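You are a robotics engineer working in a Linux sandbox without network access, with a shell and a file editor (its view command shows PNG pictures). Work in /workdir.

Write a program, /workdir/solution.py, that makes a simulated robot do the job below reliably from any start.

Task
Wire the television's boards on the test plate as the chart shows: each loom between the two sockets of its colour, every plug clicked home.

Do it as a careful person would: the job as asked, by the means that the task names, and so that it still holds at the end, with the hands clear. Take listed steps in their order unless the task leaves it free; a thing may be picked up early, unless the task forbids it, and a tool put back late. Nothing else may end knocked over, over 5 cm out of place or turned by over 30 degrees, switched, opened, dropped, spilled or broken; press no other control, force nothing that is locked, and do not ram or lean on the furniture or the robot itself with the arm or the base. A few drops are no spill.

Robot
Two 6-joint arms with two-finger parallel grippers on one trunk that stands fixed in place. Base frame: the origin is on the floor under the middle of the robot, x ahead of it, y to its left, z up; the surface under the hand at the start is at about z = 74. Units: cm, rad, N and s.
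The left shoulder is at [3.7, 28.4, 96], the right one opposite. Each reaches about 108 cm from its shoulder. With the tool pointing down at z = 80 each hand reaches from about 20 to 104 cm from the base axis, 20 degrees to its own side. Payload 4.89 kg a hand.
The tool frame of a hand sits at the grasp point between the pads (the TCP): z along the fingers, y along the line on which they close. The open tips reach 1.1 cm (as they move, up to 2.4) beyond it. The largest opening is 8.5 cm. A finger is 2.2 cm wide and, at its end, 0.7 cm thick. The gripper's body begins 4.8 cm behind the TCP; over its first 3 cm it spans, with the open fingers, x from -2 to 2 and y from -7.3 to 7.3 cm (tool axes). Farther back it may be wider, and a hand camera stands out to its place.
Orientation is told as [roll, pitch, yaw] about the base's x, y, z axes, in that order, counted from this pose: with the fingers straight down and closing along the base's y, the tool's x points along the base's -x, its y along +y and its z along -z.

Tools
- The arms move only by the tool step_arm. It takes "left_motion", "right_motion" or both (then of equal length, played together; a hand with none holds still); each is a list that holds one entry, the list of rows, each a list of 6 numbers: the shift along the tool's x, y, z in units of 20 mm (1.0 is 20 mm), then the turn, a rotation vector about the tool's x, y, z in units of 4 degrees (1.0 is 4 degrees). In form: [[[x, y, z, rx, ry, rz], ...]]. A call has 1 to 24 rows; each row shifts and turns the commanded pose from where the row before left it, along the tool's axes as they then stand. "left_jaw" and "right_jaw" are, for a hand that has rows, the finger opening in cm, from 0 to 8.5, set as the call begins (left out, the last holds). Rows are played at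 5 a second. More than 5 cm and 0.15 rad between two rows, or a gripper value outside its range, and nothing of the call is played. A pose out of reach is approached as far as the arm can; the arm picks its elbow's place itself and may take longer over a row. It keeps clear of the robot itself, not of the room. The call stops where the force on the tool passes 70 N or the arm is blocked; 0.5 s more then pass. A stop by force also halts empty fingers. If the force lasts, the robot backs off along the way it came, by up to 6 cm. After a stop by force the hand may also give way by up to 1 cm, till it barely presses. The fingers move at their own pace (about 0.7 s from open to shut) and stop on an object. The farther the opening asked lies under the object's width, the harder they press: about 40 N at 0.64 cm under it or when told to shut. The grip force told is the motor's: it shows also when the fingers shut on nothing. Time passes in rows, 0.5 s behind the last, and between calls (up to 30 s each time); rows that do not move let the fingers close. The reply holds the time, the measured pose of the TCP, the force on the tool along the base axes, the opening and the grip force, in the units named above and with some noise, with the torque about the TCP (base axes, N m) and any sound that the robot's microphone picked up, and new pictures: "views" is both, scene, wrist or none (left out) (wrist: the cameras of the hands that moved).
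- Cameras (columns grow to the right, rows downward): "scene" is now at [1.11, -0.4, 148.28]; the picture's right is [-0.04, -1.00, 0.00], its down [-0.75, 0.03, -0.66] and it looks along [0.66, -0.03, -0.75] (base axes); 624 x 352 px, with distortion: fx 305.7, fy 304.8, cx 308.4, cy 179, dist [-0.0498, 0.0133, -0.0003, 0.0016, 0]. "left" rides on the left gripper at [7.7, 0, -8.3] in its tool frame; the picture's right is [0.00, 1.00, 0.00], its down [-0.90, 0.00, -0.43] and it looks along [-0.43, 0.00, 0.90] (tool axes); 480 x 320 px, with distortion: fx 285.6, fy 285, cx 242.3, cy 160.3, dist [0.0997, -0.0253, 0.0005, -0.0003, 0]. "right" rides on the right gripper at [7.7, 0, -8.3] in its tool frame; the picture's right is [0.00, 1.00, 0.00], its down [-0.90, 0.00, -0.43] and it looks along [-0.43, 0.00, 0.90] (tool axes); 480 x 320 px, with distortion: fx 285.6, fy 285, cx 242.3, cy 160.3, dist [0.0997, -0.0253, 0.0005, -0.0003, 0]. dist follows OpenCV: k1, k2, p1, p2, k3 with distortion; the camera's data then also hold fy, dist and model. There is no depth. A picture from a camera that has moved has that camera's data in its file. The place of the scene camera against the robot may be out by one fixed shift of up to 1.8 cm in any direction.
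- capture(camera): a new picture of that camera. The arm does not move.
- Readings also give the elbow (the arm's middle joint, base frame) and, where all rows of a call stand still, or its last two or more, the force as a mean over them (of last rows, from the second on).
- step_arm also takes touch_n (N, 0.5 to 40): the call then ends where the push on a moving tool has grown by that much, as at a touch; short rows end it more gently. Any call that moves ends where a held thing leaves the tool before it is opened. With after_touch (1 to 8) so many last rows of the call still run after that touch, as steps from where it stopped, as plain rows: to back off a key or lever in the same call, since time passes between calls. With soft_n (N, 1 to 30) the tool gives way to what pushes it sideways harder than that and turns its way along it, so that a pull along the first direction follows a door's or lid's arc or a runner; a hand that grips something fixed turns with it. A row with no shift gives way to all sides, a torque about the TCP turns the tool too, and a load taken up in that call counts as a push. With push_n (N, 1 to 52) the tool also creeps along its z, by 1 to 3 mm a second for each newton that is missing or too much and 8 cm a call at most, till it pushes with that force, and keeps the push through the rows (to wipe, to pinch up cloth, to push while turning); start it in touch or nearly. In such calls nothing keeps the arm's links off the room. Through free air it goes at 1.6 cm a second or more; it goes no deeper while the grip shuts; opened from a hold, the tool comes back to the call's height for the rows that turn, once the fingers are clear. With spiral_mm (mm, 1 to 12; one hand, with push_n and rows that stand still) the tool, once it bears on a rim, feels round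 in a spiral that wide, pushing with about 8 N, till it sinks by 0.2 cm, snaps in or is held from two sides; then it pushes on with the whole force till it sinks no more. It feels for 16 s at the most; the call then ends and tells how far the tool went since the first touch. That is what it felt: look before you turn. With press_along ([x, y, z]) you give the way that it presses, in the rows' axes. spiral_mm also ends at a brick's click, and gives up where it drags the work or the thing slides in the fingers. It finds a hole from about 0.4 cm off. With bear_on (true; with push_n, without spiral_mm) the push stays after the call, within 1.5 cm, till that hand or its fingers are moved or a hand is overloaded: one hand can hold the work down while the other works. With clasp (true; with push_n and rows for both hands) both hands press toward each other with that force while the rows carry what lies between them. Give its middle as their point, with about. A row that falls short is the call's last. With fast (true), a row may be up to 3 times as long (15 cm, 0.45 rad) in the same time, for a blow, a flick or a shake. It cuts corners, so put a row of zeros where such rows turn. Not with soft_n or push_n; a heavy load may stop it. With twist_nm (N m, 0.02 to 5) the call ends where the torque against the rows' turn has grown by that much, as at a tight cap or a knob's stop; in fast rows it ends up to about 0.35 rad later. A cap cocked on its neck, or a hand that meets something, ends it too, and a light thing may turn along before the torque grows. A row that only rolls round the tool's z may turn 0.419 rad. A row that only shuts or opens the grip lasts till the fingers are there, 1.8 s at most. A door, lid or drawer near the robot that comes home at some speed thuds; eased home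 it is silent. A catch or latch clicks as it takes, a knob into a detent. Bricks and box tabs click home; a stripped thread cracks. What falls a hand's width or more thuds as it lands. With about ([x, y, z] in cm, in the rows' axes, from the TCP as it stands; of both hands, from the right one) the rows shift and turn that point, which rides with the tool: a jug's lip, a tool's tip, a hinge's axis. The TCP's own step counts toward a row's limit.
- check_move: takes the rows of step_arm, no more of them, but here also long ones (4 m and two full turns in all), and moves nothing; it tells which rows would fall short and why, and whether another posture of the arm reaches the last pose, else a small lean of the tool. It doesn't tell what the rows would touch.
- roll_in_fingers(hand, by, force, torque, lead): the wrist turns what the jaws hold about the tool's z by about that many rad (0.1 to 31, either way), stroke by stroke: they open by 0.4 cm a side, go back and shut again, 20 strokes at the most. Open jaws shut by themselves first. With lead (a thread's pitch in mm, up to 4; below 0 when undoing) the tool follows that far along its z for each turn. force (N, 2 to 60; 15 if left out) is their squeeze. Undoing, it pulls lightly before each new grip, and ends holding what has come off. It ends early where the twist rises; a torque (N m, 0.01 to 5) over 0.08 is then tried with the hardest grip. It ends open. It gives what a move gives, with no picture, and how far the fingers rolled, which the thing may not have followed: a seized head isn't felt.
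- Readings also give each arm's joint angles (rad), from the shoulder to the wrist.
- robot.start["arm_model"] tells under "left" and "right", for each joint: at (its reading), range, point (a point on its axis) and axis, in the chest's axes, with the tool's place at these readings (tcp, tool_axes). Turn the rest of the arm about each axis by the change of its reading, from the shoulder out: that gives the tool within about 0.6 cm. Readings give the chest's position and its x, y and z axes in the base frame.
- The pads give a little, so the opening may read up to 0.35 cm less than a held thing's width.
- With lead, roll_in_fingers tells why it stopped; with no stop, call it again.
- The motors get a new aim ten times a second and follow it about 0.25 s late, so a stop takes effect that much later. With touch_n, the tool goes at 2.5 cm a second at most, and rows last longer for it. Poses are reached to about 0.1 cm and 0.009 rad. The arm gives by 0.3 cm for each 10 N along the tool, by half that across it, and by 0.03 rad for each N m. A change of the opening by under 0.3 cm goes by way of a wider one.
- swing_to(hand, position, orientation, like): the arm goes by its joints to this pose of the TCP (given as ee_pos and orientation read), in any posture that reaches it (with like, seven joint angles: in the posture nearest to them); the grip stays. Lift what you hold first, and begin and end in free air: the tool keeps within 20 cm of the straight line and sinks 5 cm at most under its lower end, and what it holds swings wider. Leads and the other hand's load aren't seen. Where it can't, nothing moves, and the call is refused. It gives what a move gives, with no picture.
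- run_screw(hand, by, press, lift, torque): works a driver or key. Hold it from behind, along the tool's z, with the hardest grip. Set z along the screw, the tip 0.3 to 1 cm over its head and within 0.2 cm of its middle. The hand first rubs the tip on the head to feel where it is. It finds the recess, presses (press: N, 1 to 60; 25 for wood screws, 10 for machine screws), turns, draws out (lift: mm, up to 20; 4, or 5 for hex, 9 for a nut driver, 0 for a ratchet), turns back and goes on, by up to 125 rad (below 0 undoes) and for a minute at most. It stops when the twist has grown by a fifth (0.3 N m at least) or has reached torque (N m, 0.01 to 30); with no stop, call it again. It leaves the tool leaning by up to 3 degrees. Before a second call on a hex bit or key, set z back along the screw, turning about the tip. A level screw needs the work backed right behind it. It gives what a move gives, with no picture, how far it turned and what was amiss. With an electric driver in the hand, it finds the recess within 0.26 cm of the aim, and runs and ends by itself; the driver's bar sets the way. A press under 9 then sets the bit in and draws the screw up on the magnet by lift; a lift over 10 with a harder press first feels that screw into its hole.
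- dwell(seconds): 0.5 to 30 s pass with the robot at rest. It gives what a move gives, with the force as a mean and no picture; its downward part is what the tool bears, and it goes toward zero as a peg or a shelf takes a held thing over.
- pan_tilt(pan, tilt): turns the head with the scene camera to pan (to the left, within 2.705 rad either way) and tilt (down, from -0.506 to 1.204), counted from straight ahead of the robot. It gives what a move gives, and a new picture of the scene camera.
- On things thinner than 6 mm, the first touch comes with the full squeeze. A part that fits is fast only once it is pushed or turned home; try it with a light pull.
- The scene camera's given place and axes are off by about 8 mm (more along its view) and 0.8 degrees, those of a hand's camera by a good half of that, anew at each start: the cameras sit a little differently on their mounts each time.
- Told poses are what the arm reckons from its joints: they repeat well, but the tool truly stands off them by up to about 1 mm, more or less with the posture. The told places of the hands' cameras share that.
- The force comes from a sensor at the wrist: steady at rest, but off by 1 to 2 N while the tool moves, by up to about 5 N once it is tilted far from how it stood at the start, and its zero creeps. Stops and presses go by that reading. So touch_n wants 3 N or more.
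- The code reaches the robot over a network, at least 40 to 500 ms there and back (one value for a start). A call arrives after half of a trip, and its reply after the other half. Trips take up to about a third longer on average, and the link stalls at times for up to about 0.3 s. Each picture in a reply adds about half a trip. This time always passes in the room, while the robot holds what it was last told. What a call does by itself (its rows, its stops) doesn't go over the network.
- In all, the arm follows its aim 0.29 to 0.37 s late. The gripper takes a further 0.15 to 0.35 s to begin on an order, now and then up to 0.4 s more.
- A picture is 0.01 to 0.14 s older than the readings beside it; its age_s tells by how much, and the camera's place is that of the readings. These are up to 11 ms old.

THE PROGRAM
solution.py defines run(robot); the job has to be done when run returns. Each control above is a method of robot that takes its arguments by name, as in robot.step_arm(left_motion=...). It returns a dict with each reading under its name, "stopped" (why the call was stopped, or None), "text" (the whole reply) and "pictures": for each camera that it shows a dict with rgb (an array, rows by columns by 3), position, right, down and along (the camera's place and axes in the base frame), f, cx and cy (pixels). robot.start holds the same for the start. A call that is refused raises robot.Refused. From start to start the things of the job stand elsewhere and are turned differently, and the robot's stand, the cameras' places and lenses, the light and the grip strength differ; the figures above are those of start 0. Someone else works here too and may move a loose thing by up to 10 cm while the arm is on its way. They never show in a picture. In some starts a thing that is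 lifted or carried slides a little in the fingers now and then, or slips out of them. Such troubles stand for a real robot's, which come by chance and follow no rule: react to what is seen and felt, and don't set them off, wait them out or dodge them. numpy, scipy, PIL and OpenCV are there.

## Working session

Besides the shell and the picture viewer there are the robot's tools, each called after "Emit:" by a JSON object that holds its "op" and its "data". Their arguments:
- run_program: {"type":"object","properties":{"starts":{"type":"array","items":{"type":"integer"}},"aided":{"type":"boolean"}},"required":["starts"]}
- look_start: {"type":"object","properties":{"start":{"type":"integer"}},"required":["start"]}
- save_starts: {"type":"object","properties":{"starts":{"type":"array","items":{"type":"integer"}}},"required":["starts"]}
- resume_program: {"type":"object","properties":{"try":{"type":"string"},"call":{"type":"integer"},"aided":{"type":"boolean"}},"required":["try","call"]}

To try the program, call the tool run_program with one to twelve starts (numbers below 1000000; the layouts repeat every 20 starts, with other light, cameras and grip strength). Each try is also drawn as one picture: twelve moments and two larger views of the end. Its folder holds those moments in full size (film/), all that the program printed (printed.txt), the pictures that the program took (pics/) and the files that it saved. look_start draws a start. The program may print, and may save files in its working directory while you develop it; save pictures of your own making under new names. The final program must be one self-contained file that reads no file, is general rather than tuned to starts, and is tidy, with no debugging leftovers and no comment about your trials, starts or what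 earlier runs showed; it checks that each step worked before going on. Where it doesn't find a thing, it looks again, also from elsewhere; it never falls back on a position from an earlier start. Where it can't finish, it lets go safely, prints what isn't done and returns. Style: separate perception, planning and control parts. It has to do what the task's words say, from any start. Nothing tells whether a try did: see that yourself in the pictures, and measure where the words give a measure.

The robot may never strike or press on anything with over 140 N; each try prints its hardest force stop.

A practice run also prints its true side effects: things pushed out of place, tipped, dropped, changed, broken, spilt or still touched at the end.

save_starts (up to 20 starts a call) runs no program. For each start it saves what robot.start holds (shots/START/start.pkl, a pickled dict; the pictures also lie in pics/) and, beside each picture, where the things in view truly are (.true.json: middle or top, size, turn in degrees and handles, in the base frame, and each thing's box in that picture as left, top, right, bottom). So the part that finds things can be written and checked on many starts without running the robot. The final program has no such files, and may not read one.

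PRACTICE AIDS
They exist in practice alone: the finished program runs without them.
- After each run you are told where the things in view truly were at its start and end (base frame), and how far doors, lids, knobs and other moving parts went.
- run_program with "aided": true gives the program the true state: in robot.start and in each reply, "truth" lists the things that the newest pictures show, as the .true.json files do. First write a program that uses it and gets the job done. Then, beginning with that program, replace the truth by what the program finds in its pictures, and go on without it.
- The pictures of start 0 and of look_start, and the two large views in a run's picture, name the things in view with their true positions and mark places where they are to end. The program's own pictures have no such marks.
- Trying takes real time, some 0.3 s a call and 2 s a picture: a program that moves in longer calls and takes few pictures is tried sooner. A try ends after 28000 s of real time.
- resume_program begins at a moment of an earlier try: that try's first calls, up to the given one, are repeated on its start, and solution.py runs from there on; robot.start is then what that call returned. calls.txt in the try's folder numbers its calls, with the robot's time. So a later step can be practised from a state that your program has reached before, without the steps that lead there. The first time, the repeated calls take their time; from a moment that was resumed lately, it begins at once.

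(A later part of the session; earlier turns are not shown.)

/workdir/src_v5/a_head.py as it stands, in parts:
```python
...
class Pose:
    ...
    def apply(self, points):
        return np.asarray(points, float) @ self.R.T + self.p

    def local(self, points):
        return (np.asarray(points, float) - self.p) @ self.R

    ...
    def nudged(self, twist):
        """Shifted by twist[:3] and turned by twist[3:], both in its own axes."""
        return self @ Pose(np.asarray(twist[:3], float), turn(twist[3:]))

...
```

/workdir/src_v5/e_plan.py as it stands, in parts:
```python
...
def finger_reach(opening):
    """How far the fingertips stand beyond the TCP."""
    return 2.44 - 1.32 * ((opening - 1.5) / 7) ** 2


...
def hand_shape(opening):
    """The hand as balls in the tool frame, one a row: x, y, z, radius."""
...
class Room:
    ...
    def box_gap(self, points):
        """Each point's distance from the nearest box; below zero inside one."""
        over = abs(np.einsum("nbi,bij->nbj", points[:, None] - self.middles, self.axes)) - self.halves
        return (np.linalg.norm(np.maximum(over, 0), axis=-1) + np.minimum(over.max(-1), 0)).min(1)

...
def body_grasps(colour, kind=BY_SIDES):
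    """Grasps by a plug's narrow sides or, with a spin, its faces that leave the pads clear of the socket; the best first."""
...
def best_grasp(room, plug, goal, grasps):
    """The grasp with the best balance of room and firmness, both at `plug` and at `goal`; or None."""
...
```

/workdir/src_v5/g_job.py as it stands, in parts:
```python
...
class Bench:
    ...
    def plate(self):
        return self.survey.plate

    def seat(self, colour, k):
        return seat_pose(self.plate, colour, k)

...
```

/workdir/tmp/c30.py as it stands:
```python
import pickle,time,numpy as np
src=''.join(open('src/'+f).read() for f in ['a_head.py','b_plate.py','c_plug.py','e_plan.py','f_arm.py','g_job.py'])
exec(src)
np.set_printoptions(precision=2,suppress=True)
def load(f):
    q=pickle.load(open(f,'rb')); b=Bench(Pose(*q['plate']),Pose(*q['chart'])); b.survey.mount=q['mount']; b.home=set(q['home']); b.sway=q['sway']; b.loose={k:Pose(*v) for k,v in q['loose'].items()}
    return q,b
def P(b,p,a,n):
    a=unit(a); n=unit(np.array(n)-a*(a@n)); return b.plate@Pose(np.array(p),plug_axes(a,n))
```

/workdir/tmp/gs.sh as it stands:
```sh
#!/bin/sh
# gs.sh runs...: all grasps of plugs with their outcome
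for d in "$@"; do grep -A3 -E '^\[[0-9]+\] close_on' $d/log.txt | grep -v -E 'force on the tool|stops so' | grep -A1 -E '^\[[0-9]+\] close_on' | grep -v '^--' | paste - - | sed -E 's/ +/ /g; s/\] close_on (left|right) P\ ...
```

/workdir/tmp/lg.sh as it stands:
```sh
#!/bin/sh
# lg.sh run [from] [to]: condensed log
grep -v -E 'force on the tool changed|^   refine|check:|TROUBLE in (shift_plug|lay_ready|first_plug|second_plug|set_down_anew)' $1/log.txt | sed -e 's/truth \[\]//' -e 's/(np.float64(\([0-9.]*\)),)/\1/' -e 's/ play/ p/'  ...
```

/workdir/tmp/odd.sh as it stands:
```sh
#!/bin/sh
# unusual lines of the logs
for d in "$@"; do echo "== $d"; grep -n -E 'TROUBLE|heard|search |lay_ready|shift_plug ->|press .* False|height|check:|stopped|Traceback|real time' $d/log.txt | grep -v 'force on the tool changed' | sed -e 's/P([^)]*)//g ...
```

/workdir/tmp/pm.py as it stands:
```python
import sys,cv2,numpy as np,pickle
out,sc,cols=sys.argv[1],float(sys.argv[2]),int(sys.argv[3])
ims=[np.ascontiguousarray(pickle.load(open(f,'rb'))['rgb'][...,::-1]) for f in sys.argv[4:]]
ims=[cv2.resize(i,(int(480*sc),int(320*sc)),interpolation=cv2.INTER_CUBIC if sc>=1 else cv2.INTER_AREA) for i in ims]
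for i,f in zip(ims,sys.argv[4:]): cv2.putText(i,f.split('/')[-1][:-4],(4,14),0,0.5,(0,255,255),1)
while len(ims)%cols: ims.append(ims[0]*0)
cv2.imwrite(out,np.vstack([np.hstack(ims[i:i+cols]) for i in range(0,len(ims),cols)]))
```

Emit:
{"op": "run_program", "data": {"starts": [58,40,42,44,45,47,48,49]}}

```text
start 58: the program ran to its end; ended at 645 s after 347 calls; force stops 0; side effects: none; picture: runs/059_start58/film.png
truly, at the start (base frame, cm): red loom middle [57.3, 38.0, 74.3]; red plug middle [53.5, 30.3, 74.5], turned 65.0 degrees; red plug middle [57.2, 29.8, 74.5], turned -58.0 degrees; yellow loom middle [67.6, 36.1, 74.3]; yellow plug middle [69.6, 28.2, 74.5], turned -79.0 degrees; yellow plug middle [74.0, 29.7, 74.5], turned 129.0 degrees; blue loom middle [70.5, -32.4, 74.4]; blue plug middle [70.1, -23.9, 74.6], turned 76.0 degrees; blue plug middle [73.0, -24.5, 74.5], turned 76.0 degrees; green loom middle [64.8, -28.6, 74.5]; green plug middle [58.0, -22.9, 74.5], turned 54.0 degrees; green plug middle [62.1, -20.8, 74.5], turned 34.0 degrees; orange loom middle [84.1, -26.7, 74.3]; orange plug middle [78.0, -20.7, 74.5], turned 41.0 degrees; orange plug middle [81.9, -18.4, 74.5], turned -86.0 degrees
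truly, at the end (base frame, cm): red loom middle [61.5, 7.3, 85.3]; red plug middle [61.0, 12.0, 77.2], turned -179.0 degrees; red plug middle [61.0, 3.5, 77.3], turned -180.0 degrees; yellow loom middle [73.0, 16.6, 84.5]; yellow plug middle [69.7, 12.0, 77.2], turned -178.0 degrees; yellow plug middle [77.8, 18.0, 77.3], turned -180.0 degrees; blue loom middle [69.1, 3.2, 84.4]; blue plug middle [73.5, 3.5, 77.3], turned 180.0 degrees; blue plug middle [66.0, -1.5, 77.2], turned -180.0 degrees; green loom middle [67.8, -7.1, 84.7]; green plug middle [61.0, -6.5, 77.3], turned 180.0 degrees; green plug middle [74.0, -5.0, 77.3], turned 179.0 degrees; orange loom middle [68.6, -13.5, 84.9]; orange plug middle [63.5, -11.8, 77.2], turned -179.0 degrees; orange plug middle [73.0, -12.0, 77.2], turned 180.0 degrees
All five looms are wired.

start 40: the program ran to its end; ended at 1269 s after 597 calls; force stops 0; side effects: none; picture: runs/059_start40/film.png
truly, at the start (base frame, cm): red loom middle [61.7, 23.3, 74.3]; red plug middle [61.9, 14.7, 74.5], turned -59.0 degrees; red plug middle [66.3, 16.0, 74.5], turned -121.0 degrees; yellow loom middle [75.0, 21.7, 74.3]; yellow plug middle [74.2, 13.1, 74.5], turned 69.0 degrees; yellow plug middle [78.7, 13.9, 74.5], turned 116.0 degrees; blue loom middle [70.9, -42.6, 74.3]; blue plug middle [68.6, -34.3, 74.5], turned 84.0 degrees; blue plug middle [73.2, -34.3, 74.5], turned 102.0 degrees; green loom middle [60.2, -30.0, 75.0]; green plug middle [53.9, -24.5, 74.5], turned 149.0 degrees; green plug middle [57.7, -21.9, 74.5], turned 164.0 degrees; orange loom middle [86.3, -47.6, 74.3]; orange plug middle [82.0, -40.2, 74.5], turned 26.0 degrees; orange plug middle [86.4, -39.0, 74.5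], turned -101.0 degrees
truly, at the end (base frame, cm): red loom middle [66.5, -7.8, 85.3]; red plug middle [66.0, -3.0, 77.2], turned -179.0 degrees; red plug middle [66.0, -11.5, 77.3], turned -180.0 degrees; yellow loom middle [78.3, 1.5, 84.6]; yellow plug middle [74.7, -3.0, 77.2], turned -178.0 degrees; yellow plug middle [82.9, 3.0, 77.3], turned 179.0 degrees; blue loom middle [74.0, -11.0, 83.2]; blue plug middle [78.5, -11.5, 77.3], turned -179.0 degrees; blue plug middle [71.0, -16.5, 77.3], turned 180.0 degrees; green loom middle [71.1, -17.8, 81.2]; green plug middle [66.1, -21.5, 77.3], turned 180.0 degrees; green plug middle [78.9, -20.0, 77.3], turned 1.0 degrees; orange loom middle [73.5, -28.6, 84.8]; orange plug middle [68.5, -26.8, 77.2], turned 179.0 degrees; orange plug middle [78.0, -27.0, 77.3], turned 180.0 degrees
green: the fingers shut to 0.00 cm on a width of 1.00 cm
green: the fingers shut to 0.00 cm on a width of 1.50 cm
green: the fingers met something short of the plug
green: the plug lies where neither it nor its lead can be taken
green: the plug lies where neither it nor its lead can be taken
green: the fingers shut to 0.00 cm on a width of 0.40 cm
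green: the fingers shut to 0.00 cm on a width of 1.00 cm
yellow: the fingers met something short of the plug
All five looms are wired.

start 42: the program ran to its end; ended at 564 s after 259 calls; force stops 0; side effects: none; picture: runs/059_start42/film.png
truly, at the start (base frame, cm): red loom middle [53.5, 41.5, 74.3]; red plug middle [55.5, 33.1, 74.5], turned -47.0 degrees; red plug middle [59.5, 35.4, 74.5], turned -109.0 degrees; yellow loom middle [77.6, 41.1, 74.3]; yellow plug middle [73.3, 33.7, 74.5], turned 44.0 degrees; yellow plug middle [77.8, 32.6, 74.5], turned 92.0 degrees; blue loom middle [72.9, -21.6, 74.3]; blue plug middle [71.1, -13.2, 74.5], turned 80.0 degrees; blue plug middle [75.7, -13.4, 74.5], turned 99.0 degrees; green loom middle [52.3, -18.6, 74.3]; green plug middle [51.9, -10.0, 74.5], turned -85.0 degrees; green plug middle [56.4, -11.1, 74.5], turned -117.0 degrees; orange loom middle [85.2, -26.0, 74.3]; orange plug middle [81.7, -18.1, 74.5], turned 20.0 degrees; orange plug middle [86.3, -17.5, 74.5], turned -107.0 degrees
truly, at the end (base frame, cm): red loom middle [66.5, 12.2, 85.3]; red plug middle [66.0, 17.0, 77.2], turned -179.0 degrees; red plug middle [66.0, 8.5, 77.2], turned 180.0 degrees; yellow loom middle [78.5, 21.5, 84.6]; yellow plug middle [74.8, 17.0, 77.3], turned -180.0 degrees; yellow plug middle [82.9, 23.0, 77.2], turned 178.0 degrees; blue loom middle [74.3, 8.1, 84.5]; blue plug middle [78.5, 8.5, 77.2], turned 180.0 degrees; blue plug middle [71.0, 3.5, 77.3], turned -180.0 degrees; green loom middle [72.9, -2.3, 84.6]; green plug middle [66.0, -1.5, 77.2], turned -179.0 degrees; green plug middle [79.0, 0.0, 77.2], turned 180.0 degrees; orange loom middle [73.6, -8.6, 84.8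]; orange plug middle [68.5, -6.8, 77.2], turned -180.0 degrees; orange plug middle [78.0, -7.0, 77.2], turned -179.0 degrees
All five looms are wired.

start 44: the program ran to its end; ended at 584 s after 260 calls; force stops 0; side effects: none; picture: runs/059_start44/film.png
truly, at the start (base frame, cm): red loom middle [50.8, 38.1, 74.3]; red plug middle [50.4, 29.5, 74.5], turned -63.0 degrees; red plug middle [54.9, 30.5, 74.5], turned -126.0 degrees; yellow loom middle [68.3, 35.6, 74.3]; yellow plug middle [67.2, 27.1, 74.5], turned 66.0 degrees; yellow plug middle [71.7, 27.7, 74.5], turned 114.0 degrees; blue loom middle [63.1, -30.2, 74.3]; blue plug middle [60.8, -21.9, 74.5], turned 83.0 degrees; blue plug middle [65.4, -22.0, 74.5], turned 102.0 degrees; green loom middle [45.6, -27.0, 74.3]; green plug middle [44.3, -18.5, 74.5], turned -79.0 degrees; green plug middle [48.9, -19.1, 74.5], turned -111.0 degrees; orange loom middle [72.3, -29.9, 74.3]; orange plug middle [71.0, -21.4, 74.5], turned 5.0 degrees; orange plug middle [75.6, -22.0, 74.5], turned -122.0 degrees; wiring chart middle [88.7, 9.1, 87.3], turned -94.0 degrees
truly, at the end (base frame, cm): red loom middle [56.4, 7.3, 85.3]; red plug middle [56.0, 12.0, 77.2], turned -180.0 degrees; red plug middle [56.0, 3.5, 77.2], turned -178.0 degrees; yellow loom middle [68.3, 16.6, 84.5]; yellow plug middle [64.7, 12.0, 77.2], turned -179.0 degrees; yellow plug middle [72.9, 18.0, 77.2], turned -179.0 degrees; blue loom middle [64.2, 3.0, 84.5]; blue plug middle [68.5, 3.5, 77.3], turned 180.0 degrees; blue plug middle [61.0, -1.5, 77.2], turned 180.0 degrees; green loom middle [62.9, -7.3, 84.6]; green plug middle [56.0, -6.5, 77.2], turned 180.0 degrees; green plug middle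 [69.0, -5.0, 77.2], turned 180.0 degrees; orange loom middle [63.6, -13.7, 84.8]; orange plug middle [58.5, -11.8, 77.2], turned -179.0 degrees; orange plug middle [68.0, -12.0, 77.2], turned -179.0 degrees; screen cloth middle [75.9, 57.8, 75.3], its own corners [[64.1, 47.4, 74.1], [85.2, 47.4, 74.1], [86.9, 67.1, 74.4], [65.1, 67.6, 74.2]], 43% lying open
All five looms are wired.

start 45: the program ran to its end; ended at 570 s after 260 calls; force stops 0; side effects: none; picture: runs/059_start45/film.png
truly, at the start (base frame, cm): red loom middle [54.1, 38.7, 74.3]; red plug middle [50.5, 30.9, 74.5], turned -85.0 degrees; red plug middle [55.0, 30.2, 74.5], turned -148.0 degrees; yellow loom middle [62.1, 34.5, 74.3]; yellow plug middle [59.1, 26.5, 74.5], turned 53.0 degrees; yellow plug middle [63.7, 26.1, 74.5], turned 101.0 degrees; blue loom middle [61.9, -29.6, 74.3]; blue plug middle [60.3, -21.2, 74.5], turned 79.0 degrees; blue plug middle [64.9, -21.5, 74.5], turned 97.0 degrees; green loom middle [47.3, -23.6, 74.3]; green plug middle [40.5, -18.4, 74.5], turned -35.0 degrees; green plug middle [44.1, -15.6, 74.5], turned -66.0 degrees; orange loom middle [75.7, -26.3, 74.3]; orange plug middle [73.6, -18.0, 74.5], turned 9.0 degrees; orange plug middle [78.2, -18.1, 74.5], turned -118.0 degrees
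truly, at the end (base frame, cm): red loom middle [56.5, 7.3, 85.3]; red plug middle [56.0, 12.0, 77.2], turned -180.0 degrees; red plug middle [56.0, 3.5, 77.2], turned -179.0 degrees; yellow loom middle [68.2, 16.6, 84.5]; yellow plug middle [64.7, 12.0, 77.3], turned -180.0 degrees; yellow plug middle [72.9, 18.0, 77.2], turned 179.0 degrees; blue loom middle [64.1, 3.1, 84.4]; blue plug middle [68.5, 3.5, 77.3], turned 180.0 degrees; blue plug middle [61.0, -1.5, 77.2], turned -179.0 degrees; green loom middle [62.8, -7.2, 84.7]; green plug middle [56.0, -6.5, 77.2], turned 179.0 degrees; green plug middle [69.0, -5.0, 77.3], turned 180.0 degrees; orange loom middle [63.5, -13.6, 84.8]; orange plug middle [58.5, -11.8, 77.2], turned -179.0 degrees; orange plug middle [68.0, -12.0, 77.2], turned 180.0 degrees; screen cloth middle [75.9, 57.8, 75.3], its own corners [[64.1, 47.4, 74.1], [85.2, 47.4, 74.1], [86.9, 67.1, 74.4], [65.1, 67.6, 74.2]], 43% lying open
All five looms are wired.

start 47: the program ran to its end; ended at 614 s after 302 calls; force stops 0; side effects: none; picture: runs/059_start47/film.png
truly, at the start (base frame, cm): red loom middle [62.4, 31.9, 74.3]; red plug middle [61.9, 23.4, 74.5], turned -63.0 degrees; red plug middle [66.4, 24.4, 74.5], turned -126.0 degrees; yellow loom middle [80.8, 31.2, 74.3]; yellow plug middle [76.4, 23.9, 74.5], turned 43.0 degrees; yellow plug middle [80.8, 22.6, 74.5], turned 91.0 degrees; blue loom middle [80.0, -35.5, 74.3]; blue plug middle [75.3, -28.4, 74.5], turned 102.0 degrees; blue plug middle [79.6, -26.9, 74.5], turned 120.0 degrees; green loom middle [63.5, -21.9, 74.3]; green plug middle [57.5, -15.8, 74.5], turned -43.0 degrees; green plug middle [61.5, -13.6, 74.5], turned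 -75.0 degrees; orange loom middle [91.9, -33.6, 74.3]; orange plug middle [92.6, -25.0, 74.5], turned -9.0 degrees; orange plug middle [96.9, -26.6, 74.5], turned -136.0 degrees
truly, at the end (base frame, cm): red loom middle [71.4, 2.2, 85.3]; red plug middle [71.0, 7.0, 77.2], turned 180.0 degrees; red plug middle [71.0, -1.5, 77.2], turned 180.0 degrees; yellow loom middle [83.3, 11.5, 84.6]; yellow plug middle [79.7, 7.0, 77.2], turned 180.0 degrees; yellow plug middle [87.9, 13.0, 77.2], turned 180.0 degrees; blue loom middle [79.3, -2.1, 84.5]; blue plug middle [83.5, -1.5, 77.3], turned -180.0 degrees; blue plug middle [76.0, -6.5, 77.3], turned -180.0 degrees; green loom middle [78.0, -12.3, 84.6]; green plug middle [71.1, -11.5, 77.3], turned -180.0 degrees; green plug middle [84.0, -10.0, 77.2], turned 179.0 degrees; orange loom middle [78.6, -18.4, 84.9]; orange plug middle [73.5, -16.8, 77.3], turned -180.0 degrees; orange plug middle [83.0, -17.0, 77.2], turned 179.0 degrees
All five looms are wired.

start 48: the program ran to its end; ended at 631 s after 310 calls; force stops 0; side effects: none; picture: runs/059_start48/film.png
truly, at the start (base frame, cm): red loom middle [41.2, 37.2, 74.3]; red plug middle [42.2, 28.6, 74.5], turned -53.0 degrees; red plug middle [46.5, 30.4, 74.5], turned -116.0 degrees; yellow loom middle [68.8, 37.4, 74.3]; yellow plug middle [63.3, 30.8, 74.5], turned 34.0 degrees; yellow plug middle [67.5, 28.9, 74.5], turned 82.0 degrees; blue loom middle [57.3, -29.9, 74.3]; blue plug middle [57.1, -21.3, 74.5], turned 69.0 degrees; blue plug middle [61.5, -22.5, 74.5], turned 88.0 degrees; green loom middle [34.6, -22.2, 74.3]; green plug middle [36.5, -13.8, 74.5], turned -99.0 degrees; green plug middle [40.5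, -16.0, 74.5], turned -131.0 degrees; orange loom middle [70.9, -28.4, 74.3]; orange plug middle [66.5, -21.0, 74.5], turned 27.0 degrees; orange plug middle [70.9, -19.8, 74.5], turned -100.0 degrees; wiring chart middle [85.1, 14.2, 87.3], turned -96.0 degrees
truly, at the end (base frame, cm): red loom middle [51.4, 7.2, 85.3]; red plug middle [51.0, 12.0, 77.2], turned -179.0 degrees; red plug middle [51.0, 3.5, 77.2], turned 179.0 degrees; yellow loom middle [63.2, 16.5, 84.6]; yellow plug middle [59.7, 12.0, 77.2], turned -179.0 degrees; yellow plug middle [67.9, 18.0, 77.3], turned -180.0 degrees; blue loom middle [59.3, 3.0, 84.5]; blue plug middle [63.5, 3.5, 77.2], turned 179.0 degrees; blue plug middle [56.0, -1.5, 77.3], turned -179.0 degrees; green loom middle [57.9, -7.3, 84.6]; green plug middle [51.0, -6.5, 77.2], turned 179.0 degrees; green plug middle [64.0, -5.0, 77.3], turned 180.0 degrees; orange loom middle [58.6, -13.6, 84.8]; orange plug middle [53.5, -11.8, 77.2], turned -179.0 degrees; orange plug middle [63.0, -12.0, 77.2], turned 180.0 degrees; screen cloth middle [70.9, 57.8, 75.3], its own corners [[59.1, 47.4, 74.1], [80.2, 47.4, 74.1], [81.9, 67.1, 74.4], [60.1, 67.6, 74.2]], 43% lying open
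All five looms are wired.

start 49: the program ran to its end; ended at 632 s after 293 calls; force stops 0; side effects: none; picture: runs/059_start49/film.png
truly, at the start (base frame, cm): red loom middle [52.3, 23.1, 74.3]; red plug middle [45.3, 18.2, 74.5], turned -116.0 degrees; red plug middle [48.8, 15.2, 74.5], turned -178.0 degrees; yellow loom middle [65.1, 27.8, 74.3]; yellow plug middle [65.2, 19.2, 74.5], turned 74.0 degrees; yellow plug middle [69.6, 20.5, 74.5], turned 122.0 degrees; blue loom middle [66.8, -38.2, 74.3]; blue plug middle [62.6, -30.8, 74.5], turned 98.0 degrees; blue plug middle [67.0, -29.6, 74.5], turned 116.0 degrees; green loom middle [48.3, -36.9, 74.3]; green plug middle [49.1, -28.4, 74.5], turned -92.0 degrees; green plug middle [53.4, -30.0, 74.5], turned -124.0 degrees; orange loom middle [78.8, -37.0, 74.3]; orange plug middle [76.3, -28.8, 74.5], turned 13.0 degrees; orange plug middle [80.9, -28.6, 74.5], turned -114.0 degrees; wiring chart middle [91.0, -3.4, 87.3], turned -89.0 degrees
truly, at the end (base frame, cm): red loom middle [56.1, -2.7, 85.4]; red plug middle [56.0, 2.0, 77.3], turned -180.0 degrees; red plug middle [56.0, -6.5, 77.2], turned -180.0 degrees; yellow loom middle [68.2, 6.7, 84.5]; yellow plug middle [64.7, 2.0, 77.3], turned -180.0 degrees; yellow plug middle [72.9, 8.0, 77.2], turned -179.0 degrees; blue loom middle [64.2, -7.0, 84.5]; blue plug middle [68.5, -6.5, 77.2], turned -180.0 degrees; blue plug middle [61.0, -11.5, 77.3], turned -179.0 degrees; green loom middle [62.8, -17.3, 84.6]; green plug middle [56.0, -16.5, 77.2], turned 179.0 degrees; green plug middle [69.0, -15.0, 77.3], turned 179.0 degrees; orange loom middle [63.5, -23.6, 84.8]; orange plug middle [58.5, -21.8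, 77.2], turned -180.0 degrees; orange plug middle [68.0, -22.0, 77.3], turned -180.0 degrees; screen cloth middle [75.9, 47.8, 75.3], its own corners [[64.1, 37.4, 74.1], [85.2, 37.4, 74.1], [86.9, 57.1, 74.4], [65.1, 57.6, 74.2]], 43% lying open
All five looms are wired.
```

```bash
cd /workdir; sh tmp/odd.sh runs/059_start{58,42,44,45,47,48,49} | grep -v -E 'check:|shift_plug'; W=165 sh tmp/lg.sh runs/059_start40 20 75 | grep -v untangle;  ls runs/059_start40/p*.pkl | xargs -n1 basename | sed 's/.pkl//' | sed -n 14,50p | tr '\n' ' '
```

```text
== runs/059_start58
40:[90] lay_ready right blue [ ] [0.70 8.30]
78:[167] lay_ready right orange [ ] [0 -8.80]
154:   height green [-7.50 -10.50] 0.35 0.38
157:real time 1007 s
== runs/059_start42
110:real time 822 s
== runs/059_start44
106:   height yellow [1.20 8.00] 0.95 0.33
109:real time 897 s
== runs/059_start45
108:real time 822 s
== runs/059_start47
48:[114] lay_ready right orange [ ] [0 -8.80]
133:real time 978 s
== runs/059_start48
32:[74] lay_ready right green [ ] [0 -13.20]
143:real time 912 s
== runs/059_start49
47:[113] lay_ready right orange [ ] [0 -8.80]
124:real time 887 s
[67] first_plug green
   plan_first P([-15.78 -10.97 0.50] a[-0.57 0.83 0] n[0 0 1.00]) twin [0 -4.60 -0.04] (0, -13.2) swing 0 top 23
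   plan_first P([-15.81 -10.90 0.50] a[-0.57 0.82 0] n[0 0 1.00]) twin [0 -4.60 -0.06] (0, -13.2) swing 0 top 23
[76] close_on right P([-15.81 -10.90 0.50] a[-0.57 0.82 0] n[0 0 1.00]) G(slant55 at[0.40 0 0.04] p0.65 c0.12)
   opening 1.48 off [0.14 -0.04 0.11]
[83] plug_in right green 0 G(slant55 at[0.40 0 0.04] p0.65 c0.12)
   press (4,) True went [-0.20 0.08 -0.99] force [-0.80 0.20 2.20] opening 1.48
   way_out 3 [-2.21 -5.00 0.73] tool z [0.61 0 -0.79]
[91] second_plug green
[91] look_closely right green [78.92 -33.22 75.22]
   look_closely -> [P([4.40 -22.01 1.46] a[0.20 -0.49 -0.85] n[-0.91 0.24 -0.35]) [. .]]
[101] close_on right P([4.34 -22.04 1.51] a[0.16 -0.50 -0.85] n[-0.89 0.29 -0.35]) G(slant62 at[0 0.50 -0.27] p0.65 c0.02)
   TROUBLE in close_on the fingers shut to 0.00 cm on a width of 1.00 cm
[104] let_go
   way_out 2 [-2.64 -2.93 4.29] tool z [0.34 -0.06 -0.94]
[107] second_plug green
[107] look_closely right green [77.82 -33.03 75.33]
   look_closely -> [P([4.95 -22.03 1.46] a[0.01 -0.55 -0.83] n[-0.99 0.08 -0.07]) [. .]]
[117] close_on right P([4.96 -22.02 1.46] a[0.01 -0.55 -0.83] n[-0.99 0.08 -0.06]) G(slant70 at[0.40 0 -0.56] p0.35 c0.53)
   TROUBLE in close_on the fingers shut to 0.00 cm on a width of 1.50 cm
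[120] let_go
   way_out 2 [-4.78 2.24 2.47] tool z [0.34 -0.55 -0.76]
[123] second_plug green
[123] look_closely right green [78.38 -33.04 75.34]
   look_closely -> [P([5.95 -21.40 0.92] a[0.01 -0.87 -0.50] n[-0.05 0.50 -0.87]) [. .]]
[134] close_on right P([5.95 -21.35 0.90] a[-0.03 -0.87 -0.49] n[-0.04 -0.48 0.87]) G(slant62 at[0.25 0 0.01] p0.65 c0.06)
   opening 1.51 off [0.02 0.07 0.06]
[139] plug_in right green 1 G(slant62 at[0.25 0 0.01] p0.65 c0.06)
   press (4,) True went [-0.16 -0.11 -0.87] force [-1.00 0.20 2.10] opening 1.51
   way_out 2 [-5.29 0.19 2.43] tool z [0.50 -0.04 -0.87]
      [145] ['heard: pop']
[146] inspect
   height green [5.50 -9.00] 0.65 0.19
   height green [5.50 -9.00] 0.60 0.19
   missing [('green', 0), ('orange', 0), ('orange', 1), ('yellow', 0), ('yellow', 1), ('red', 0), ('red', 1)]
[152] second_plug green
[152] look_closely right green [78.95 -20.02 77.89]
   look_closely -> [None [. . .]]
[161] search right green [[72.45 -20.75 77.54] [51.95 -21.49 77.19] [65.95 -7.49 77.19] [65.95 -35.49 77.19]] 1
   search -> [P([-4.74 -7.51 2.31] a[0.37 -0.93 -0.03] n[0.67 0.25 0.70])]
[173] second_plug green
[173] look_closely right green [68.72 -18.51 76.18]
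   look_closely -> [P([-4.71 -7.51 2.29] a[0.37 -0.93 -0.03] n[0.64 0.23 0.74]) [. .]]
[179] set_down_anew green [. .] P([-4.71 -7.51 2.29] a[0.37 -0.93 -0.03] n[0.64 0.23 0.74]) P([-7.50 -10.50 3.32] a[0 0 -1.00] n[-1.00 0 0]) P([5.50 -9.00 3.32] a[0 
[179] shift_plug 15
[186] close_on right P([-3.23 -5.86 2.51] a[0.93 -0.37 0] n[-0.01 -0.02 1.00]) G(slant35 at[0.23 0 -3.65] p0.55 c1.27)
   opening 0.32 off [0.02 0.04 -0.05]
   shift_plug -> P([-6.21 -8.26 1.95] a[0.37 -0.93 0] n[0 0 1.00])
[193] second_plug green
[193] look_closely right green [67.24 -19.25 75.82]
   look_closely -> [P([-5.12 -5.36 2.37] a[0.50 -0.86 -0.09] n[0.51 0.21 0.83]) [. .]]
[201] set_down_anew green [. .] P([-5.12 -5.36 2.37] a[0.50 -0.86 -0.09] n[0.51 0.21 0.83]) P([-7.50 -10.50 3.32] a[0 0 -1.00] n[-1.00 0 0]) P([5.50 -9.00 3.32] a[0 
[201] shift_plug 15
[207] close_on left P([-5.12 -5.36 2.37] a[0.50 -0.86 -0.09] n[0.05 -0.08 1.00]) G(slant0 at[-0.40 0 -2.75] p0.55 c0.61)
p052_b_look_closely p055_b_second_plug p062_b_plug_in p070_look_over p074_g_first_plug p085_g_plug_in p094_g_look_closely p097_g_look_closely p100_g_second_plug p110_g_look_closely p113_g_look_closely p116_g_second_plug p126_g_look_closely p129_g_look_closely p133_g_second_plug p141_g_plug_in p149_inspect p152_inspect p155_g_look_closely p158_g_look_closely p161_g_look_closely p164_g_search p167_g_search p170_g_search p173_g_search p176_g_look_closely p179_g_look_closely p197_g_look_closely p201_g_look_closely p218_g_look_closely p221_g_look_closely p246_g_look_closely p256_g_look_closely p269_g_look_closely p282_g_look_closely p289_g_look_closely p322_g_look_closely 
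```

```bash
cd /workdir && sh tmp/gs.sh runs/054_* runs/059_* | grep -E '\]\[[3-7]\.[0-9]+ -2[12]\.[0-9]+ 1\.' | cut -c1-150; python3 tmp/pm.py tmp/m.png 1.3 3 runs/059_start40/p{094,097,100,110,113,116}_*.pkl
```

```text
54_start39 [100][5.09 -21.88 1.25] a[0.35 -0.40 -0.84]  slant62 at[0 0.50 -0.27] play0.65 c0.02  opening 0.99 off [-0.06 -0.03 -0.03]
54_start41 [99][5.80 -22.06 1.43] a[0.07 -0.44 -0.89]  slant62 at[0.25 0 0.01] play0.50 c0.11  opening 1.48 off [0.09 0 -0.08]
54_start43 [100][5.62 -22.10 1.48] a[0.10 -0.45 -0.89]  slant62 at[0.25 0 0.01] play0.50 c0.11  opening 1.52 off [0.03 0.03 -0.03]
54_start46 [100][5.20 -22.01 1.54] a[0.06 -0.43 -0.90]  slant70 at[0.25 0 -0.11] play0.50 c0.19  opening 1.53 off [0.02 0 0.04]
59_start40 [101][4.34 -22.04 1.51] a[0.16 -0.50 -0.85]  slant62 at[0 0.50 -0.27] play0.65 c0.02   shut to 0.00 cm on a width of 1.00 cm
59_start40 [117][4.96 -22.02 1.46] a[0.01 -0.55 -0.83]  slant70 at[0.40 0 -0.56] play0.35 c0.53   shut to 0.00 cm on a width of 1.50 cm
59_start42 [99][5.54 -22.06 1.46] a[0.07 -0.44 -0.90]  slant62 at[0.25 0 0.01] play0.35 c0.24  opening 1.51 off [0.05 0.02 -0.02]
59_start44 [100][5.67 -21.98 1.56] a[-0.01 -0.44 -0.90]  slant70 at[0.25 0 -0.11] play0.50 c0.19  opening 1.53 off [-0.05 -0.06 -0.07]
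59_start45 [100][5.78 -22.06 1.54] a[0.02 -0.44 -0.90]  slant70 at[0.25 0 -0.11] play0.50 c0.19  opening 1.51 off [0.01 -0.02 -0.03]
59_start47 [100][5.51 -21.87 1.55] a[0.09 -0.43 -0.90]  slant70 at[0.25 0 -0.11] play0.50 c0.19  opening 1.52 off [-0.01 -0.07 -0.10]
59_start48 [150][5.49 -22.09 1.50] a[0.07 -0.44 -0.90]  slant62 at[0.25 0 0.01] play0.50 c0.11  opening 1.53 off [0.03 0 0.02]
59_start49 [99][5.48 -21.97 1.42] a[0.10 -0.43 -0.90]  slant62 at[0.25 0 0.01] play0.35 c0.24  opening 1.52 off [0.07 0.05 -0.07]
59_start58 [76][5.49 -21.94 1.54] a[0.12 -0.44 -0.89]  slant70 at[0.25 0 -0.11] play0.50 c0.19  opening 1.51 off [0.03 -0.03 -0.11]
```

View /workdir/tmp/m.png

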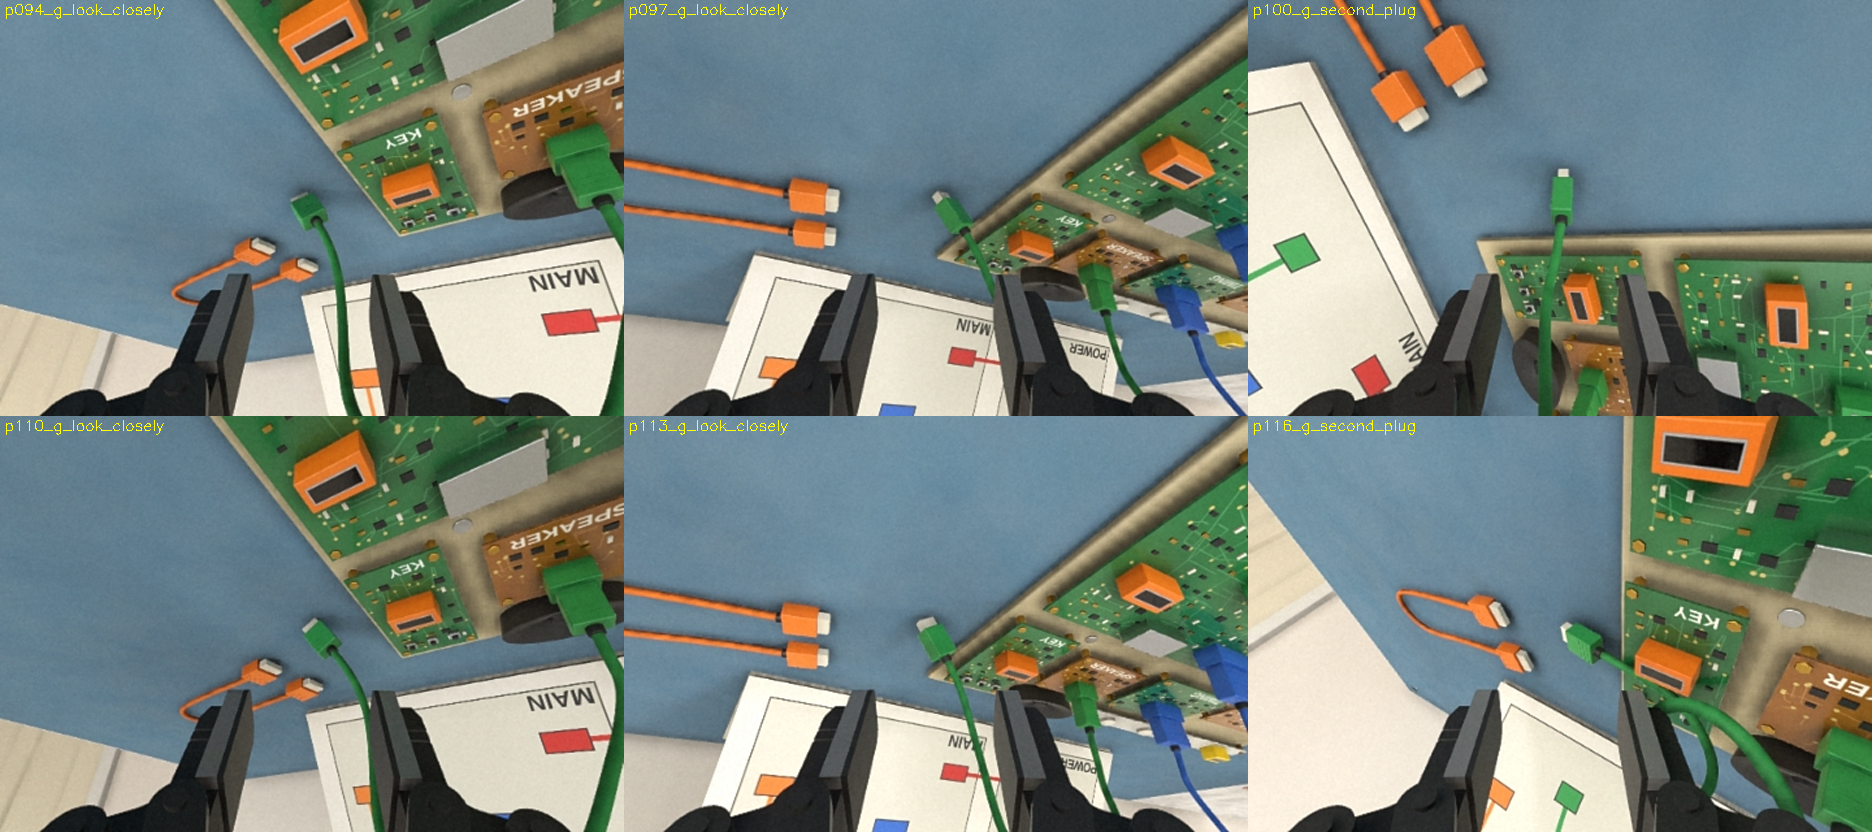

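```bash
cd /workdir && grep -n -A2 "^STANDS" src_v3/e_plan.py; sh tmp/gs.sh runs/036_* runs/038_* runs/041_start3[567] | grep -E '\]\[[2-8]\.[0-9]+ -(2[0-3]|19)\.[0-9]+ 1\.' | cut -c1-150; cat > tmp/c41.py <<'E'
exec(open('tmp/c30.py').read())
q,b=load('runs/059_start40/p100_g_second_plug.pkl')
room=b.room('green'); seat=b.seat('green',1)
def slant(g): return 'slant%.0f at%s play%.2f c%.2f'%(np.degrees(np.arcsin(np.clip(g.hold.R[2,2],-1,1))),g.hold.apply([0,0,finger_reach(g.width)]),g.play,g.cost) if g else None
for p,a,n in [([5.54,-22.06,1.46],[0.07,-0.44,-0.9],[-1,0,0]),([4.34,-22.04,1.51],[0.16,-0.5,-0.85],[-0.89,0.29,-0.35]),([4.96,-22.02,1.46],[0.01,-.55,-.83],[-1,0.08,-0.06]),([5.09,-21.88,1.25],[.35,-.4,-.84],[-1,0,0]),([5.5,-20.7,1.5],[0.05,-0.35,-.94],[-1,0,0]),([5.5,-23,1.4],[0.05,-0.5,-.86],[-1,0,0])]:
    plug=P(b,p,a,n); print(p,a)
    for deg in (0,8,14,20):
        s=math.copysign(1,plug.R[2,1])
        v=min((plug.nudged([0,0,0,k*math.radians(deg),0,0]) for k in (1,-1)),key=lambda x:x.R[2,2])
        g=best_grasp(room,v,seat,body_grasps('green'))
        g0=[x for x in body_grasps('green') if x.play>0.6 and abs(np.degrees(np.arcsin(x.hold.R[2,2]))-62)<1][0]
        t=v@g0.hold; sh=hand_shape(g0.jaw); pts=t.apply(sh[:,:3]); bg=room.box_gap(pts)-sh[:,3]; k=np.argmin(bg)
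        print('   ',deg,slant(g),'| std: box %.2f at'%bg[k],b.plate.local(pts[k]),'height %.2f'%(np.min(pts[:,2]-sh[:,3])-room.table))
E
python3 tmp/c41.py
```

```text
17:STANDS = {"blue": ((0.7, 8.3),), "green": ((0, -13.2),), "orange": ((0, -8.8),),
18-          "yellow": ((0, 8.5), (0, -8.0)), "red": ((-0.3, -9.0),)}
19-SPARE_STANDS = tuple(itertools.product((0, -3, 3, -6, 6), (-8.5, 8.5, -5.5, 5.5)))
[5.54, -22.06, 1.46] [0.07, -0.44, -0.9]
    0 slant62 at[0.25 0.   0.01] play0.50 c0.11 | std: box 0.01 at [  3.39 -18.51   1.19] height -0.02
    8 slant70 at[0.25 0.   0.09] play0.50 c0.11 | std: box 0.24 at [  3.36 -18.52   1.69] height 0.24
    14 slant70 at[0.25 0.   0.09] play0.65 c0.06 | std: box 0.41 at [  3.66 -18.87   1.61] height 0.45
    20 slant62 at[0.25 0.   0.01] play0.65 c0.06 | std: box 0.60 at [  3.91 -19.1    1.53] height 0.67
[4.34, -22.04, 1.51] [0.16, -0.5, -0.85]
    0 None | std: box -0.69 at [ -8.27 -14.83   2.86] height -0.21
    8 slant70 at[0.25 0.   0.09] play0.50 c0.11 | std: box -0.37 at [ -8.66 -15.63   3.18] height 0.04
    14 slant70 at[0.25 0.   0.09] play0.35 c0.24 | std: box -0.21 at [ -8.93 -16.27   3.34] height 0.24
    20 slant70 at[0.25 0.   0.09] play0.65 c0.06 | std: box -0.11 at [ -9.19 -16.92   3.44] height 0.44
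[4.96, -22.02, 1.46] [0.01, -0.55, -0.83]
    0 slant70 at[ 0.4   0.   -0.56] play0.35 c0.53 | std: box -0.39 at [  4.19 -16.79   2.23] height -0.23
    8 slant70 at[ 0.25  0.   -0.11] play0.50 c0.19 | std: box -0.22 at [  3.2  -18.25   1.23] height 0.00
    14 slant70 at[0.25 0.   0.09] play0.35 c0.24 | std: box 0.15 at [  3.46 -18.65   1.19] height 0.20
    20 slant70 at[ 0.25  0.   -0.11] play0.50 c0.19 | std: box 0.17 at [  3.44 -18.65   1.53] height 0.40
[5.09, -21.88, 1.25] [0.35, -0.4, -0.84]
    0 slant70 at[ 0.25  0.   -0.36] play0.35 c0.43 | std: box -0.43 at [  1.6  -17.74   1.02] height -0.50
    8 slant70 at[ 0.25  0.   -0.11] play0.35 c0.32 | std: box -0.19 at [  1.96 -18.28   1.26] height -0.26
    14 slant70 at[0.25 0.   0.09] play0.50 c0.11 | std: box 0.15 at [  3.23 -19.13   0.58] height -0.06
    20 slant70 at[0.25 0.   0.09] play0.50 c0.11 | std: box 0.28 at [  3.48 -19.26   0.59] height 0.14
[5.5, -20.7, 1.5] [0.05, -0.35, -0.94]
    0 None | std: box -0.60 at [  3.94 -17.77   0.85] height 0.22
    8 slant70 at[ 0.4   0.   -0.56] play0.50 c0.40 | std: box -0.54 at [  4.15 -17.92   0.91] height 0.49
    14 slant55 at[ 0.25  0.   -0.52] play0.50 c0.27 | std: box -0.24 at [  4.14 -17.88   1.21] height 0.71
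    20 slant70 at[0.25 0.   0.09] play0.50 c0.11 | std: box 0.02 at [  4.72 -18.52   1.22] height 0.94
[5.5, -23, 1.4] [0.05, -0.5, -0.86]
    0 slant62 at[ 0.25  0.   -0.19] play0.50 c0.18 | std: box 0.23 at [  2.66 -18.39   1.68] height -0.18
    8 slant62 at[0.25 0.   0.01] play0.65 c0.06 | std: box 0.63 at [  2.99 -18.97   1.87] height 0.07
    14 slant62 at[0.25 0.   0.01] play0.65 c0.06 | std: box 1.01 at [  2.98 -19.05   2.29] height 0.27
    20 slant62 at[0.25 0.   0.01] play0.65 c0.06 | std: box 1.26 at [  3.32 -19.53   2.16] height 0.48
```

```bash
cd /workdir && grep -h -A1 "^STANDS" src_v2/e_plan.py runs/036_start27/*.py 2>/dev/null | head -4; for d in runs/036_* runs/038_* runs/041_start3[567]; do echo "$d: $(grep -h -A1 -E 'look_closely (right|left) green' $d/log.txt | grep -- '->' | head -1 | cut -c22-85) $(grep -c -E 'second_plug green' $d/log.txt)"; done
```

```text
STANDS = {"blue": ((0.3, 8.5),), "green": ((0.3, -8.0),), "orange": ((0, -8.8),),
          "yellow": ((0, 8.5), (0, -8.0)), "red": ((-0.3, -9.0),)}
--
STANDS = {"blue": ((0.3, 8.5),), "green": ((0.3, -8.0),), "orange": ((0, -8.8),),
runs/036_start27: ([5.98 -17.78 3.31] a[-0.10 -0.02 -1.00] n[-0.96 -0.25 0.10]) [. 1
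runs/036_start28: ([5.91 -17.83 2.74] a[0.01 -0.01 -1.00] n[1.00 0.02 0.01]) [. .] 1
runs/036_start29: ([5.92 -17.79 3.28] a[0.01 -0.01 -1.00] n[-1.00 -0.06 -0.01]) [. 1
runs/036_start30: ([5.76 -17.89 2.73] a[0.05 -0.02 -1.00] n[1.00 -0.02 0.05]) [. . 3
runs/038_start31: ([3.38 -17.28 3.41] a[-0.53 -0.03 -0.85] n[0.77 0.39 -0.50]) [.  1
runs/038_start32: ([3.17 -17.29 3.47] a[-0.46 -0.01 -0.89] n[0.73 -0.57 -0.38]) [. 4
runs/038_start33: ([2.45 -16.78 2.66] a[-0.66 -0.06 -0.75] n[0.02 -1.00 0.06]) [.  2
runs/038_start34: ([2.67 -16.94 2.71] a[-0.59 -0.06 -0.80] n[-0.06 -0.99 0.12]) [. 2
runs/041_start35:  4
runs/041_start36:  1
runs/041_start37:  2
```

```bash
cd /workdir && W=165 sh tmp/lg.sh runs/059_start40 76 170 | grep -v -E 'untangle|look_closely (left|right)|let_go|shift_plug [0-9]|set_down_anew|second_plug'
```

```text
   TROUBLE in close_on the fingers met something short of the plug
   way_out 2 [1.92 -3.29 4.41] tool z [-0.05 0.08 -1.00]
   look_closely -> [P([-5.11 -5.41 2.30] a[0.46 -0.89 -0.06] n[-0.50 -0.21 -0.84]) [. .]]
[229] close_on left P([-3.95 -1.46 3.61] a[0.94 0.25 0.22] n[-0.19 -0.11 0.97]) G(slant35 at[0.23 0 -4.85] p0.55 c1.51)
   opening 0.22 off [0.08 -0.20 0.33]
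   shift_plug -> P([-4.36 -5.41 1.95] a[0.98 -0.19 0] n[0 0 1.00])
      [238] ['left hand out of reach, approached as far as the arm can: row 3 (row 3: joint 6 at its end (1 is at the shoulder); short by 1.1 cm and 0.052 rad)']
      [241] ['left hand out of reach, approached as far as the arm can: row 1 (row 1: joint 6 at its end (1 is at the shoulder); short by 2.6 cm and 0.122 rad)']
      [244] ['left hand out of reach, approached as far as the arm can: row 1 (row 1: joint 6 at its end (1 is at the shoulder); short by 2.6 cm and 0.122 rad)']
      [248] ['left hand out of reach, approached as far as the arm can: row 1 (row 1: joint 6 at its end (1 is at the shoulder); short by 2.6 cm and 0.122 rad)']
      [251] ['left hand out of reach, approached as far as the arm can: row 1 (row 1: joint 6 at its end (1 is at the shoulder); short by 2.6 cm and 0.122 rad)']
      [254] ['left hand out of reach, approached as far as the arm can: row 1 (row 1: joint 6 at its end (1 is at the shoulder); short by 2.6 cm and 0.122 rad)']
   look_closely -> [P([-4.98 -7.47 2.20] a[0.27 -0.96 0.07] n[-0.59 -0.22 -0.78]) [. .]]
      [258] ['left hand out of reach, approached as far as the arm can: row 1 (row 1: joint 6 at its end (1 is at the shoulder); short by 2.6 cm and 0.122 rad)']
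      [264] ['left hand out of reach, approached as far as the arm can: row 1 (row 1: joint 6 at its end (1 is at the shoulder); short by 2.6 cm and 0.122 rad)']
      [267] ['left hand out of reach, approached as far as the arm can: row 1 (row 1: joint 6 at its end (1 is at the shoulder); short by 2.6 cm and 0.122 rad)']
      [271] ['left hand out of reach, approached as far as the arm can: row 1 (row 1: joint 6 at its end (1 is at the shoulder); short by 2.6 cm and 0.122 rad)']
      [274] ['left hand out of reach, approached as far as the arm can: row 1 (row 1: joint 6 at its end (1 is at the shoulder); short by 2.6 cm and 0.122 rad)']
      [277] ['left hand out of reach, approached as far as the arm can: row 1 (row 1: joint 6 at its end (1 is at the shoulder); short by 2.6 cm and 0.122 rad)']
      [280] ['left hand out of reach, approached as far as the arm can: row 1 (row 1: joint 6 at its end (1 is at the shoulder); short by 2.6 cm and 0.122 rad)']
      [284] ['left hand out of reach, approached as far as the arm can: row 1 (row 1: joint 6 at its end (1 is at the shoulder); short by 2.6 cm and 0.122 rad)']
      [287] ['left hand out of reach, approached as far as the arm can: row 1 (row 1: joint 6 at its end (1 is at the shoulder); short by 2.6 cm and 0.122 rad)']
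   look_closely -> [P([-4.86 -7.15 2.22] a[0.26 -0.97 0.04] n[0.50 0.16 0.85]) [. . .]]
      [291] ['left hand out of reach, approached as far as the arm can: row 1 (row 1: joint 6 at its end (1 is at the shoulder); short by 2.6 cm and 0.122 rad)']
      [297] ['left hand out of reach, approached as far as the arm can: row 1 (row 1: joint 6 at its end (1 is at the shoulder); short by 2.5 cm and 0.122 rad)']
      [301] ['left hand out of reach, approached as far as the arm can: row 1 (row 1: joint 6 at its end (1 is at the shoulder); short by 2.6 cm and 0.122 rad)']
      [305] ['left hand out of reach, approached as far as the arm can: row 1 (row 1: joint 6 at its end (1 is at the shoulder); short by 2.5 cm and 0.122 rad)']
      [309] ['left hand out of reach, approached as far as the arm can: row 1 (row 1: joint 6 at its end (1 is at the shoulder); short by 2.5 cm and 0.122 rad)']
      [313] ['left hand out of reach, approached as far as the arm can: row 1 (row 1: joint 6 at its end (1 is at the shoulder); short by 2.5 cm and 0.122 rad)']
      [317] ['left hand out of reach, approached as far as the arm can: row 1 (row 1: joint 6 at its end (1 is at the shoulder); short by 2.5 cm and 0.122 rad)']
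      [320] ['left hand out of reach, approached as far as the arm can: row 1 (row 1: joint 6 at its end (1 is at the shoulder); short by 2.5 cm and 0.122 rad)']
      [324] ['left hand out of reach, approached as far as the arm can: row 1 (row 1: joint 6 at its end (1 is at the shoulder); short by 2.5 cm and 0.122 rad)']
      [327] ['left hand out of reach, approached as far as the arm can: row 1 (row 1: joint 6 at its end (1 is at the shoulder); short by 2.5 cm and 0.122 rad)']
      [330] ['left hand out of reach, approached as far as the arm can: row 1 (row 1: joint 6 at its end (1 is at the shoulder); short by 2.5 cm and 0.122 rad)']
      [333] ['left hand out of reach, approached as far as the arm can: row 1 (row 1: joint 6 at its end (1 is at the shoulder); short by 2.5 cm and 0.122 rad)']
   look_closely -> [P([-5.01 -6.99 2.26] a[0.79 -0.46 -0.39] n[-0.54 -0.23 -0.81]) [. .]]
      [337] ['left hand out of reach, approached as far as the arm can: row 1 (row 1: joint 6 at its end (1 is at the shoulder); short by 2.5 cm and 0.122 rad)']
      [343] ['left hand out of reach, approached as far as the arm can: row 1 (row 1: joint 6 at its end (1 is at the shoulder); short by 2.5 cm and 0.122 rad)']
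[346] close_on left P([-4.98 -4.33 3.54] a[0.85 0.53 -0.04] n[0.22 -0.28 0.94]) G(slant50 at[-0.05 0.02 -4.66] p0.60 c0.99)
   TROUBLE in close_on the fingers shut to 0.00 cm on a width of 0.40 cm
   look_closely -> [P([-6.31 -3.20 3.14] a[0.85 -0.25 -0.46] n[0.51 0.20 0.84]) [. . .]]
[369] close_on right P([-6.32 -3.25 3.15] a[0.85 -0.27 -0.45] n[-0.51 -0.22 -0.83]) G(slant62 at[0 -0.50 -0.69] p0.50 c0.45)
   TROUBLE in close_on the fingers shut to 0.00 cm on a width of 1.00 cm
   way_out 2 [-2.90 -4.16 2.87] tool z [0.81 0.20 -0.55]
   look_closely -> [P([-5.08 -2.30 2.36] a[0.82 -0.50 -0.29] n[0.38 0.09 0.92]) [. .]]
[387] close_on right P([-5.02 -2.36 2.39] a[0.76 -0.53 -0.36] n[0.41 -0.03 0.91]) G(slant55 at[0.48 0 -0.10] p0.65 c0.20)
   opening 1.48 off [-0.03 0.02 -0.08]
[393] plug_in right green 0 G(slant55 at[0.48 0 -0.10] p0.65 c0.20)
   press (4,) True went [-0.01 0.01 -0.87] force [-1.00 0.20 1.80] opening 1.51
   way_out 2 [-5.56 -0.08 1.73] tool z [0.61 0.02 -0.80]
[400] first_plug orange
   plan_first P([12.97 -28.08 0.50] a[-0.24 0.97 0] n[0 0 1.00]) twin [0 -4.58 -0.05] (0, -8.8) None
[403] lay_ready right orange [P([12.97 -28.08 0.50] a[-0.24 0.97 0] n[0 0 1.00]) P([8.53 -29.24 0.50] a[-0.23 0.97 0] n[0 0 1.00])] [0 -8.80]
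   look_closely -> [P([8.55 -29.15 0.50] a[-0.25 0.97 0] n[0 0 1.00]) [. .]]
[413] close_on right P([8.55 -29.15 0.50] a[-0.25 0.97 0] n[0 0 1.00]) G(slant0 at[-0.40 0 -2.75] p0.55 c0.61)
   opening 0.32 off [-0.04 -0.06 -0.01]
   shift_plug -> P([7.70 -28.00 0.50] a[0 1.00 0] n[0 0 1.00])
   look_closely -> [P([13.02 -27.83 0.50] a[-0.06 1.00 0] n[0 0 1.00]) [. .]]
[428] close_on right P([13.02 -27.83 0.50] a[-0.06 1.00 0] n[0 0 1.00]) G(slant0 at[-0.40 0 -2.75] p0.55 c0.61)
   opening 0.32 off [0 -0.04 -0.03]
   shift_plug -> P([13.00 -28.00 0.50] a[0 1.00 0] n[0 0 1.00])
[435] first_plug orange
```

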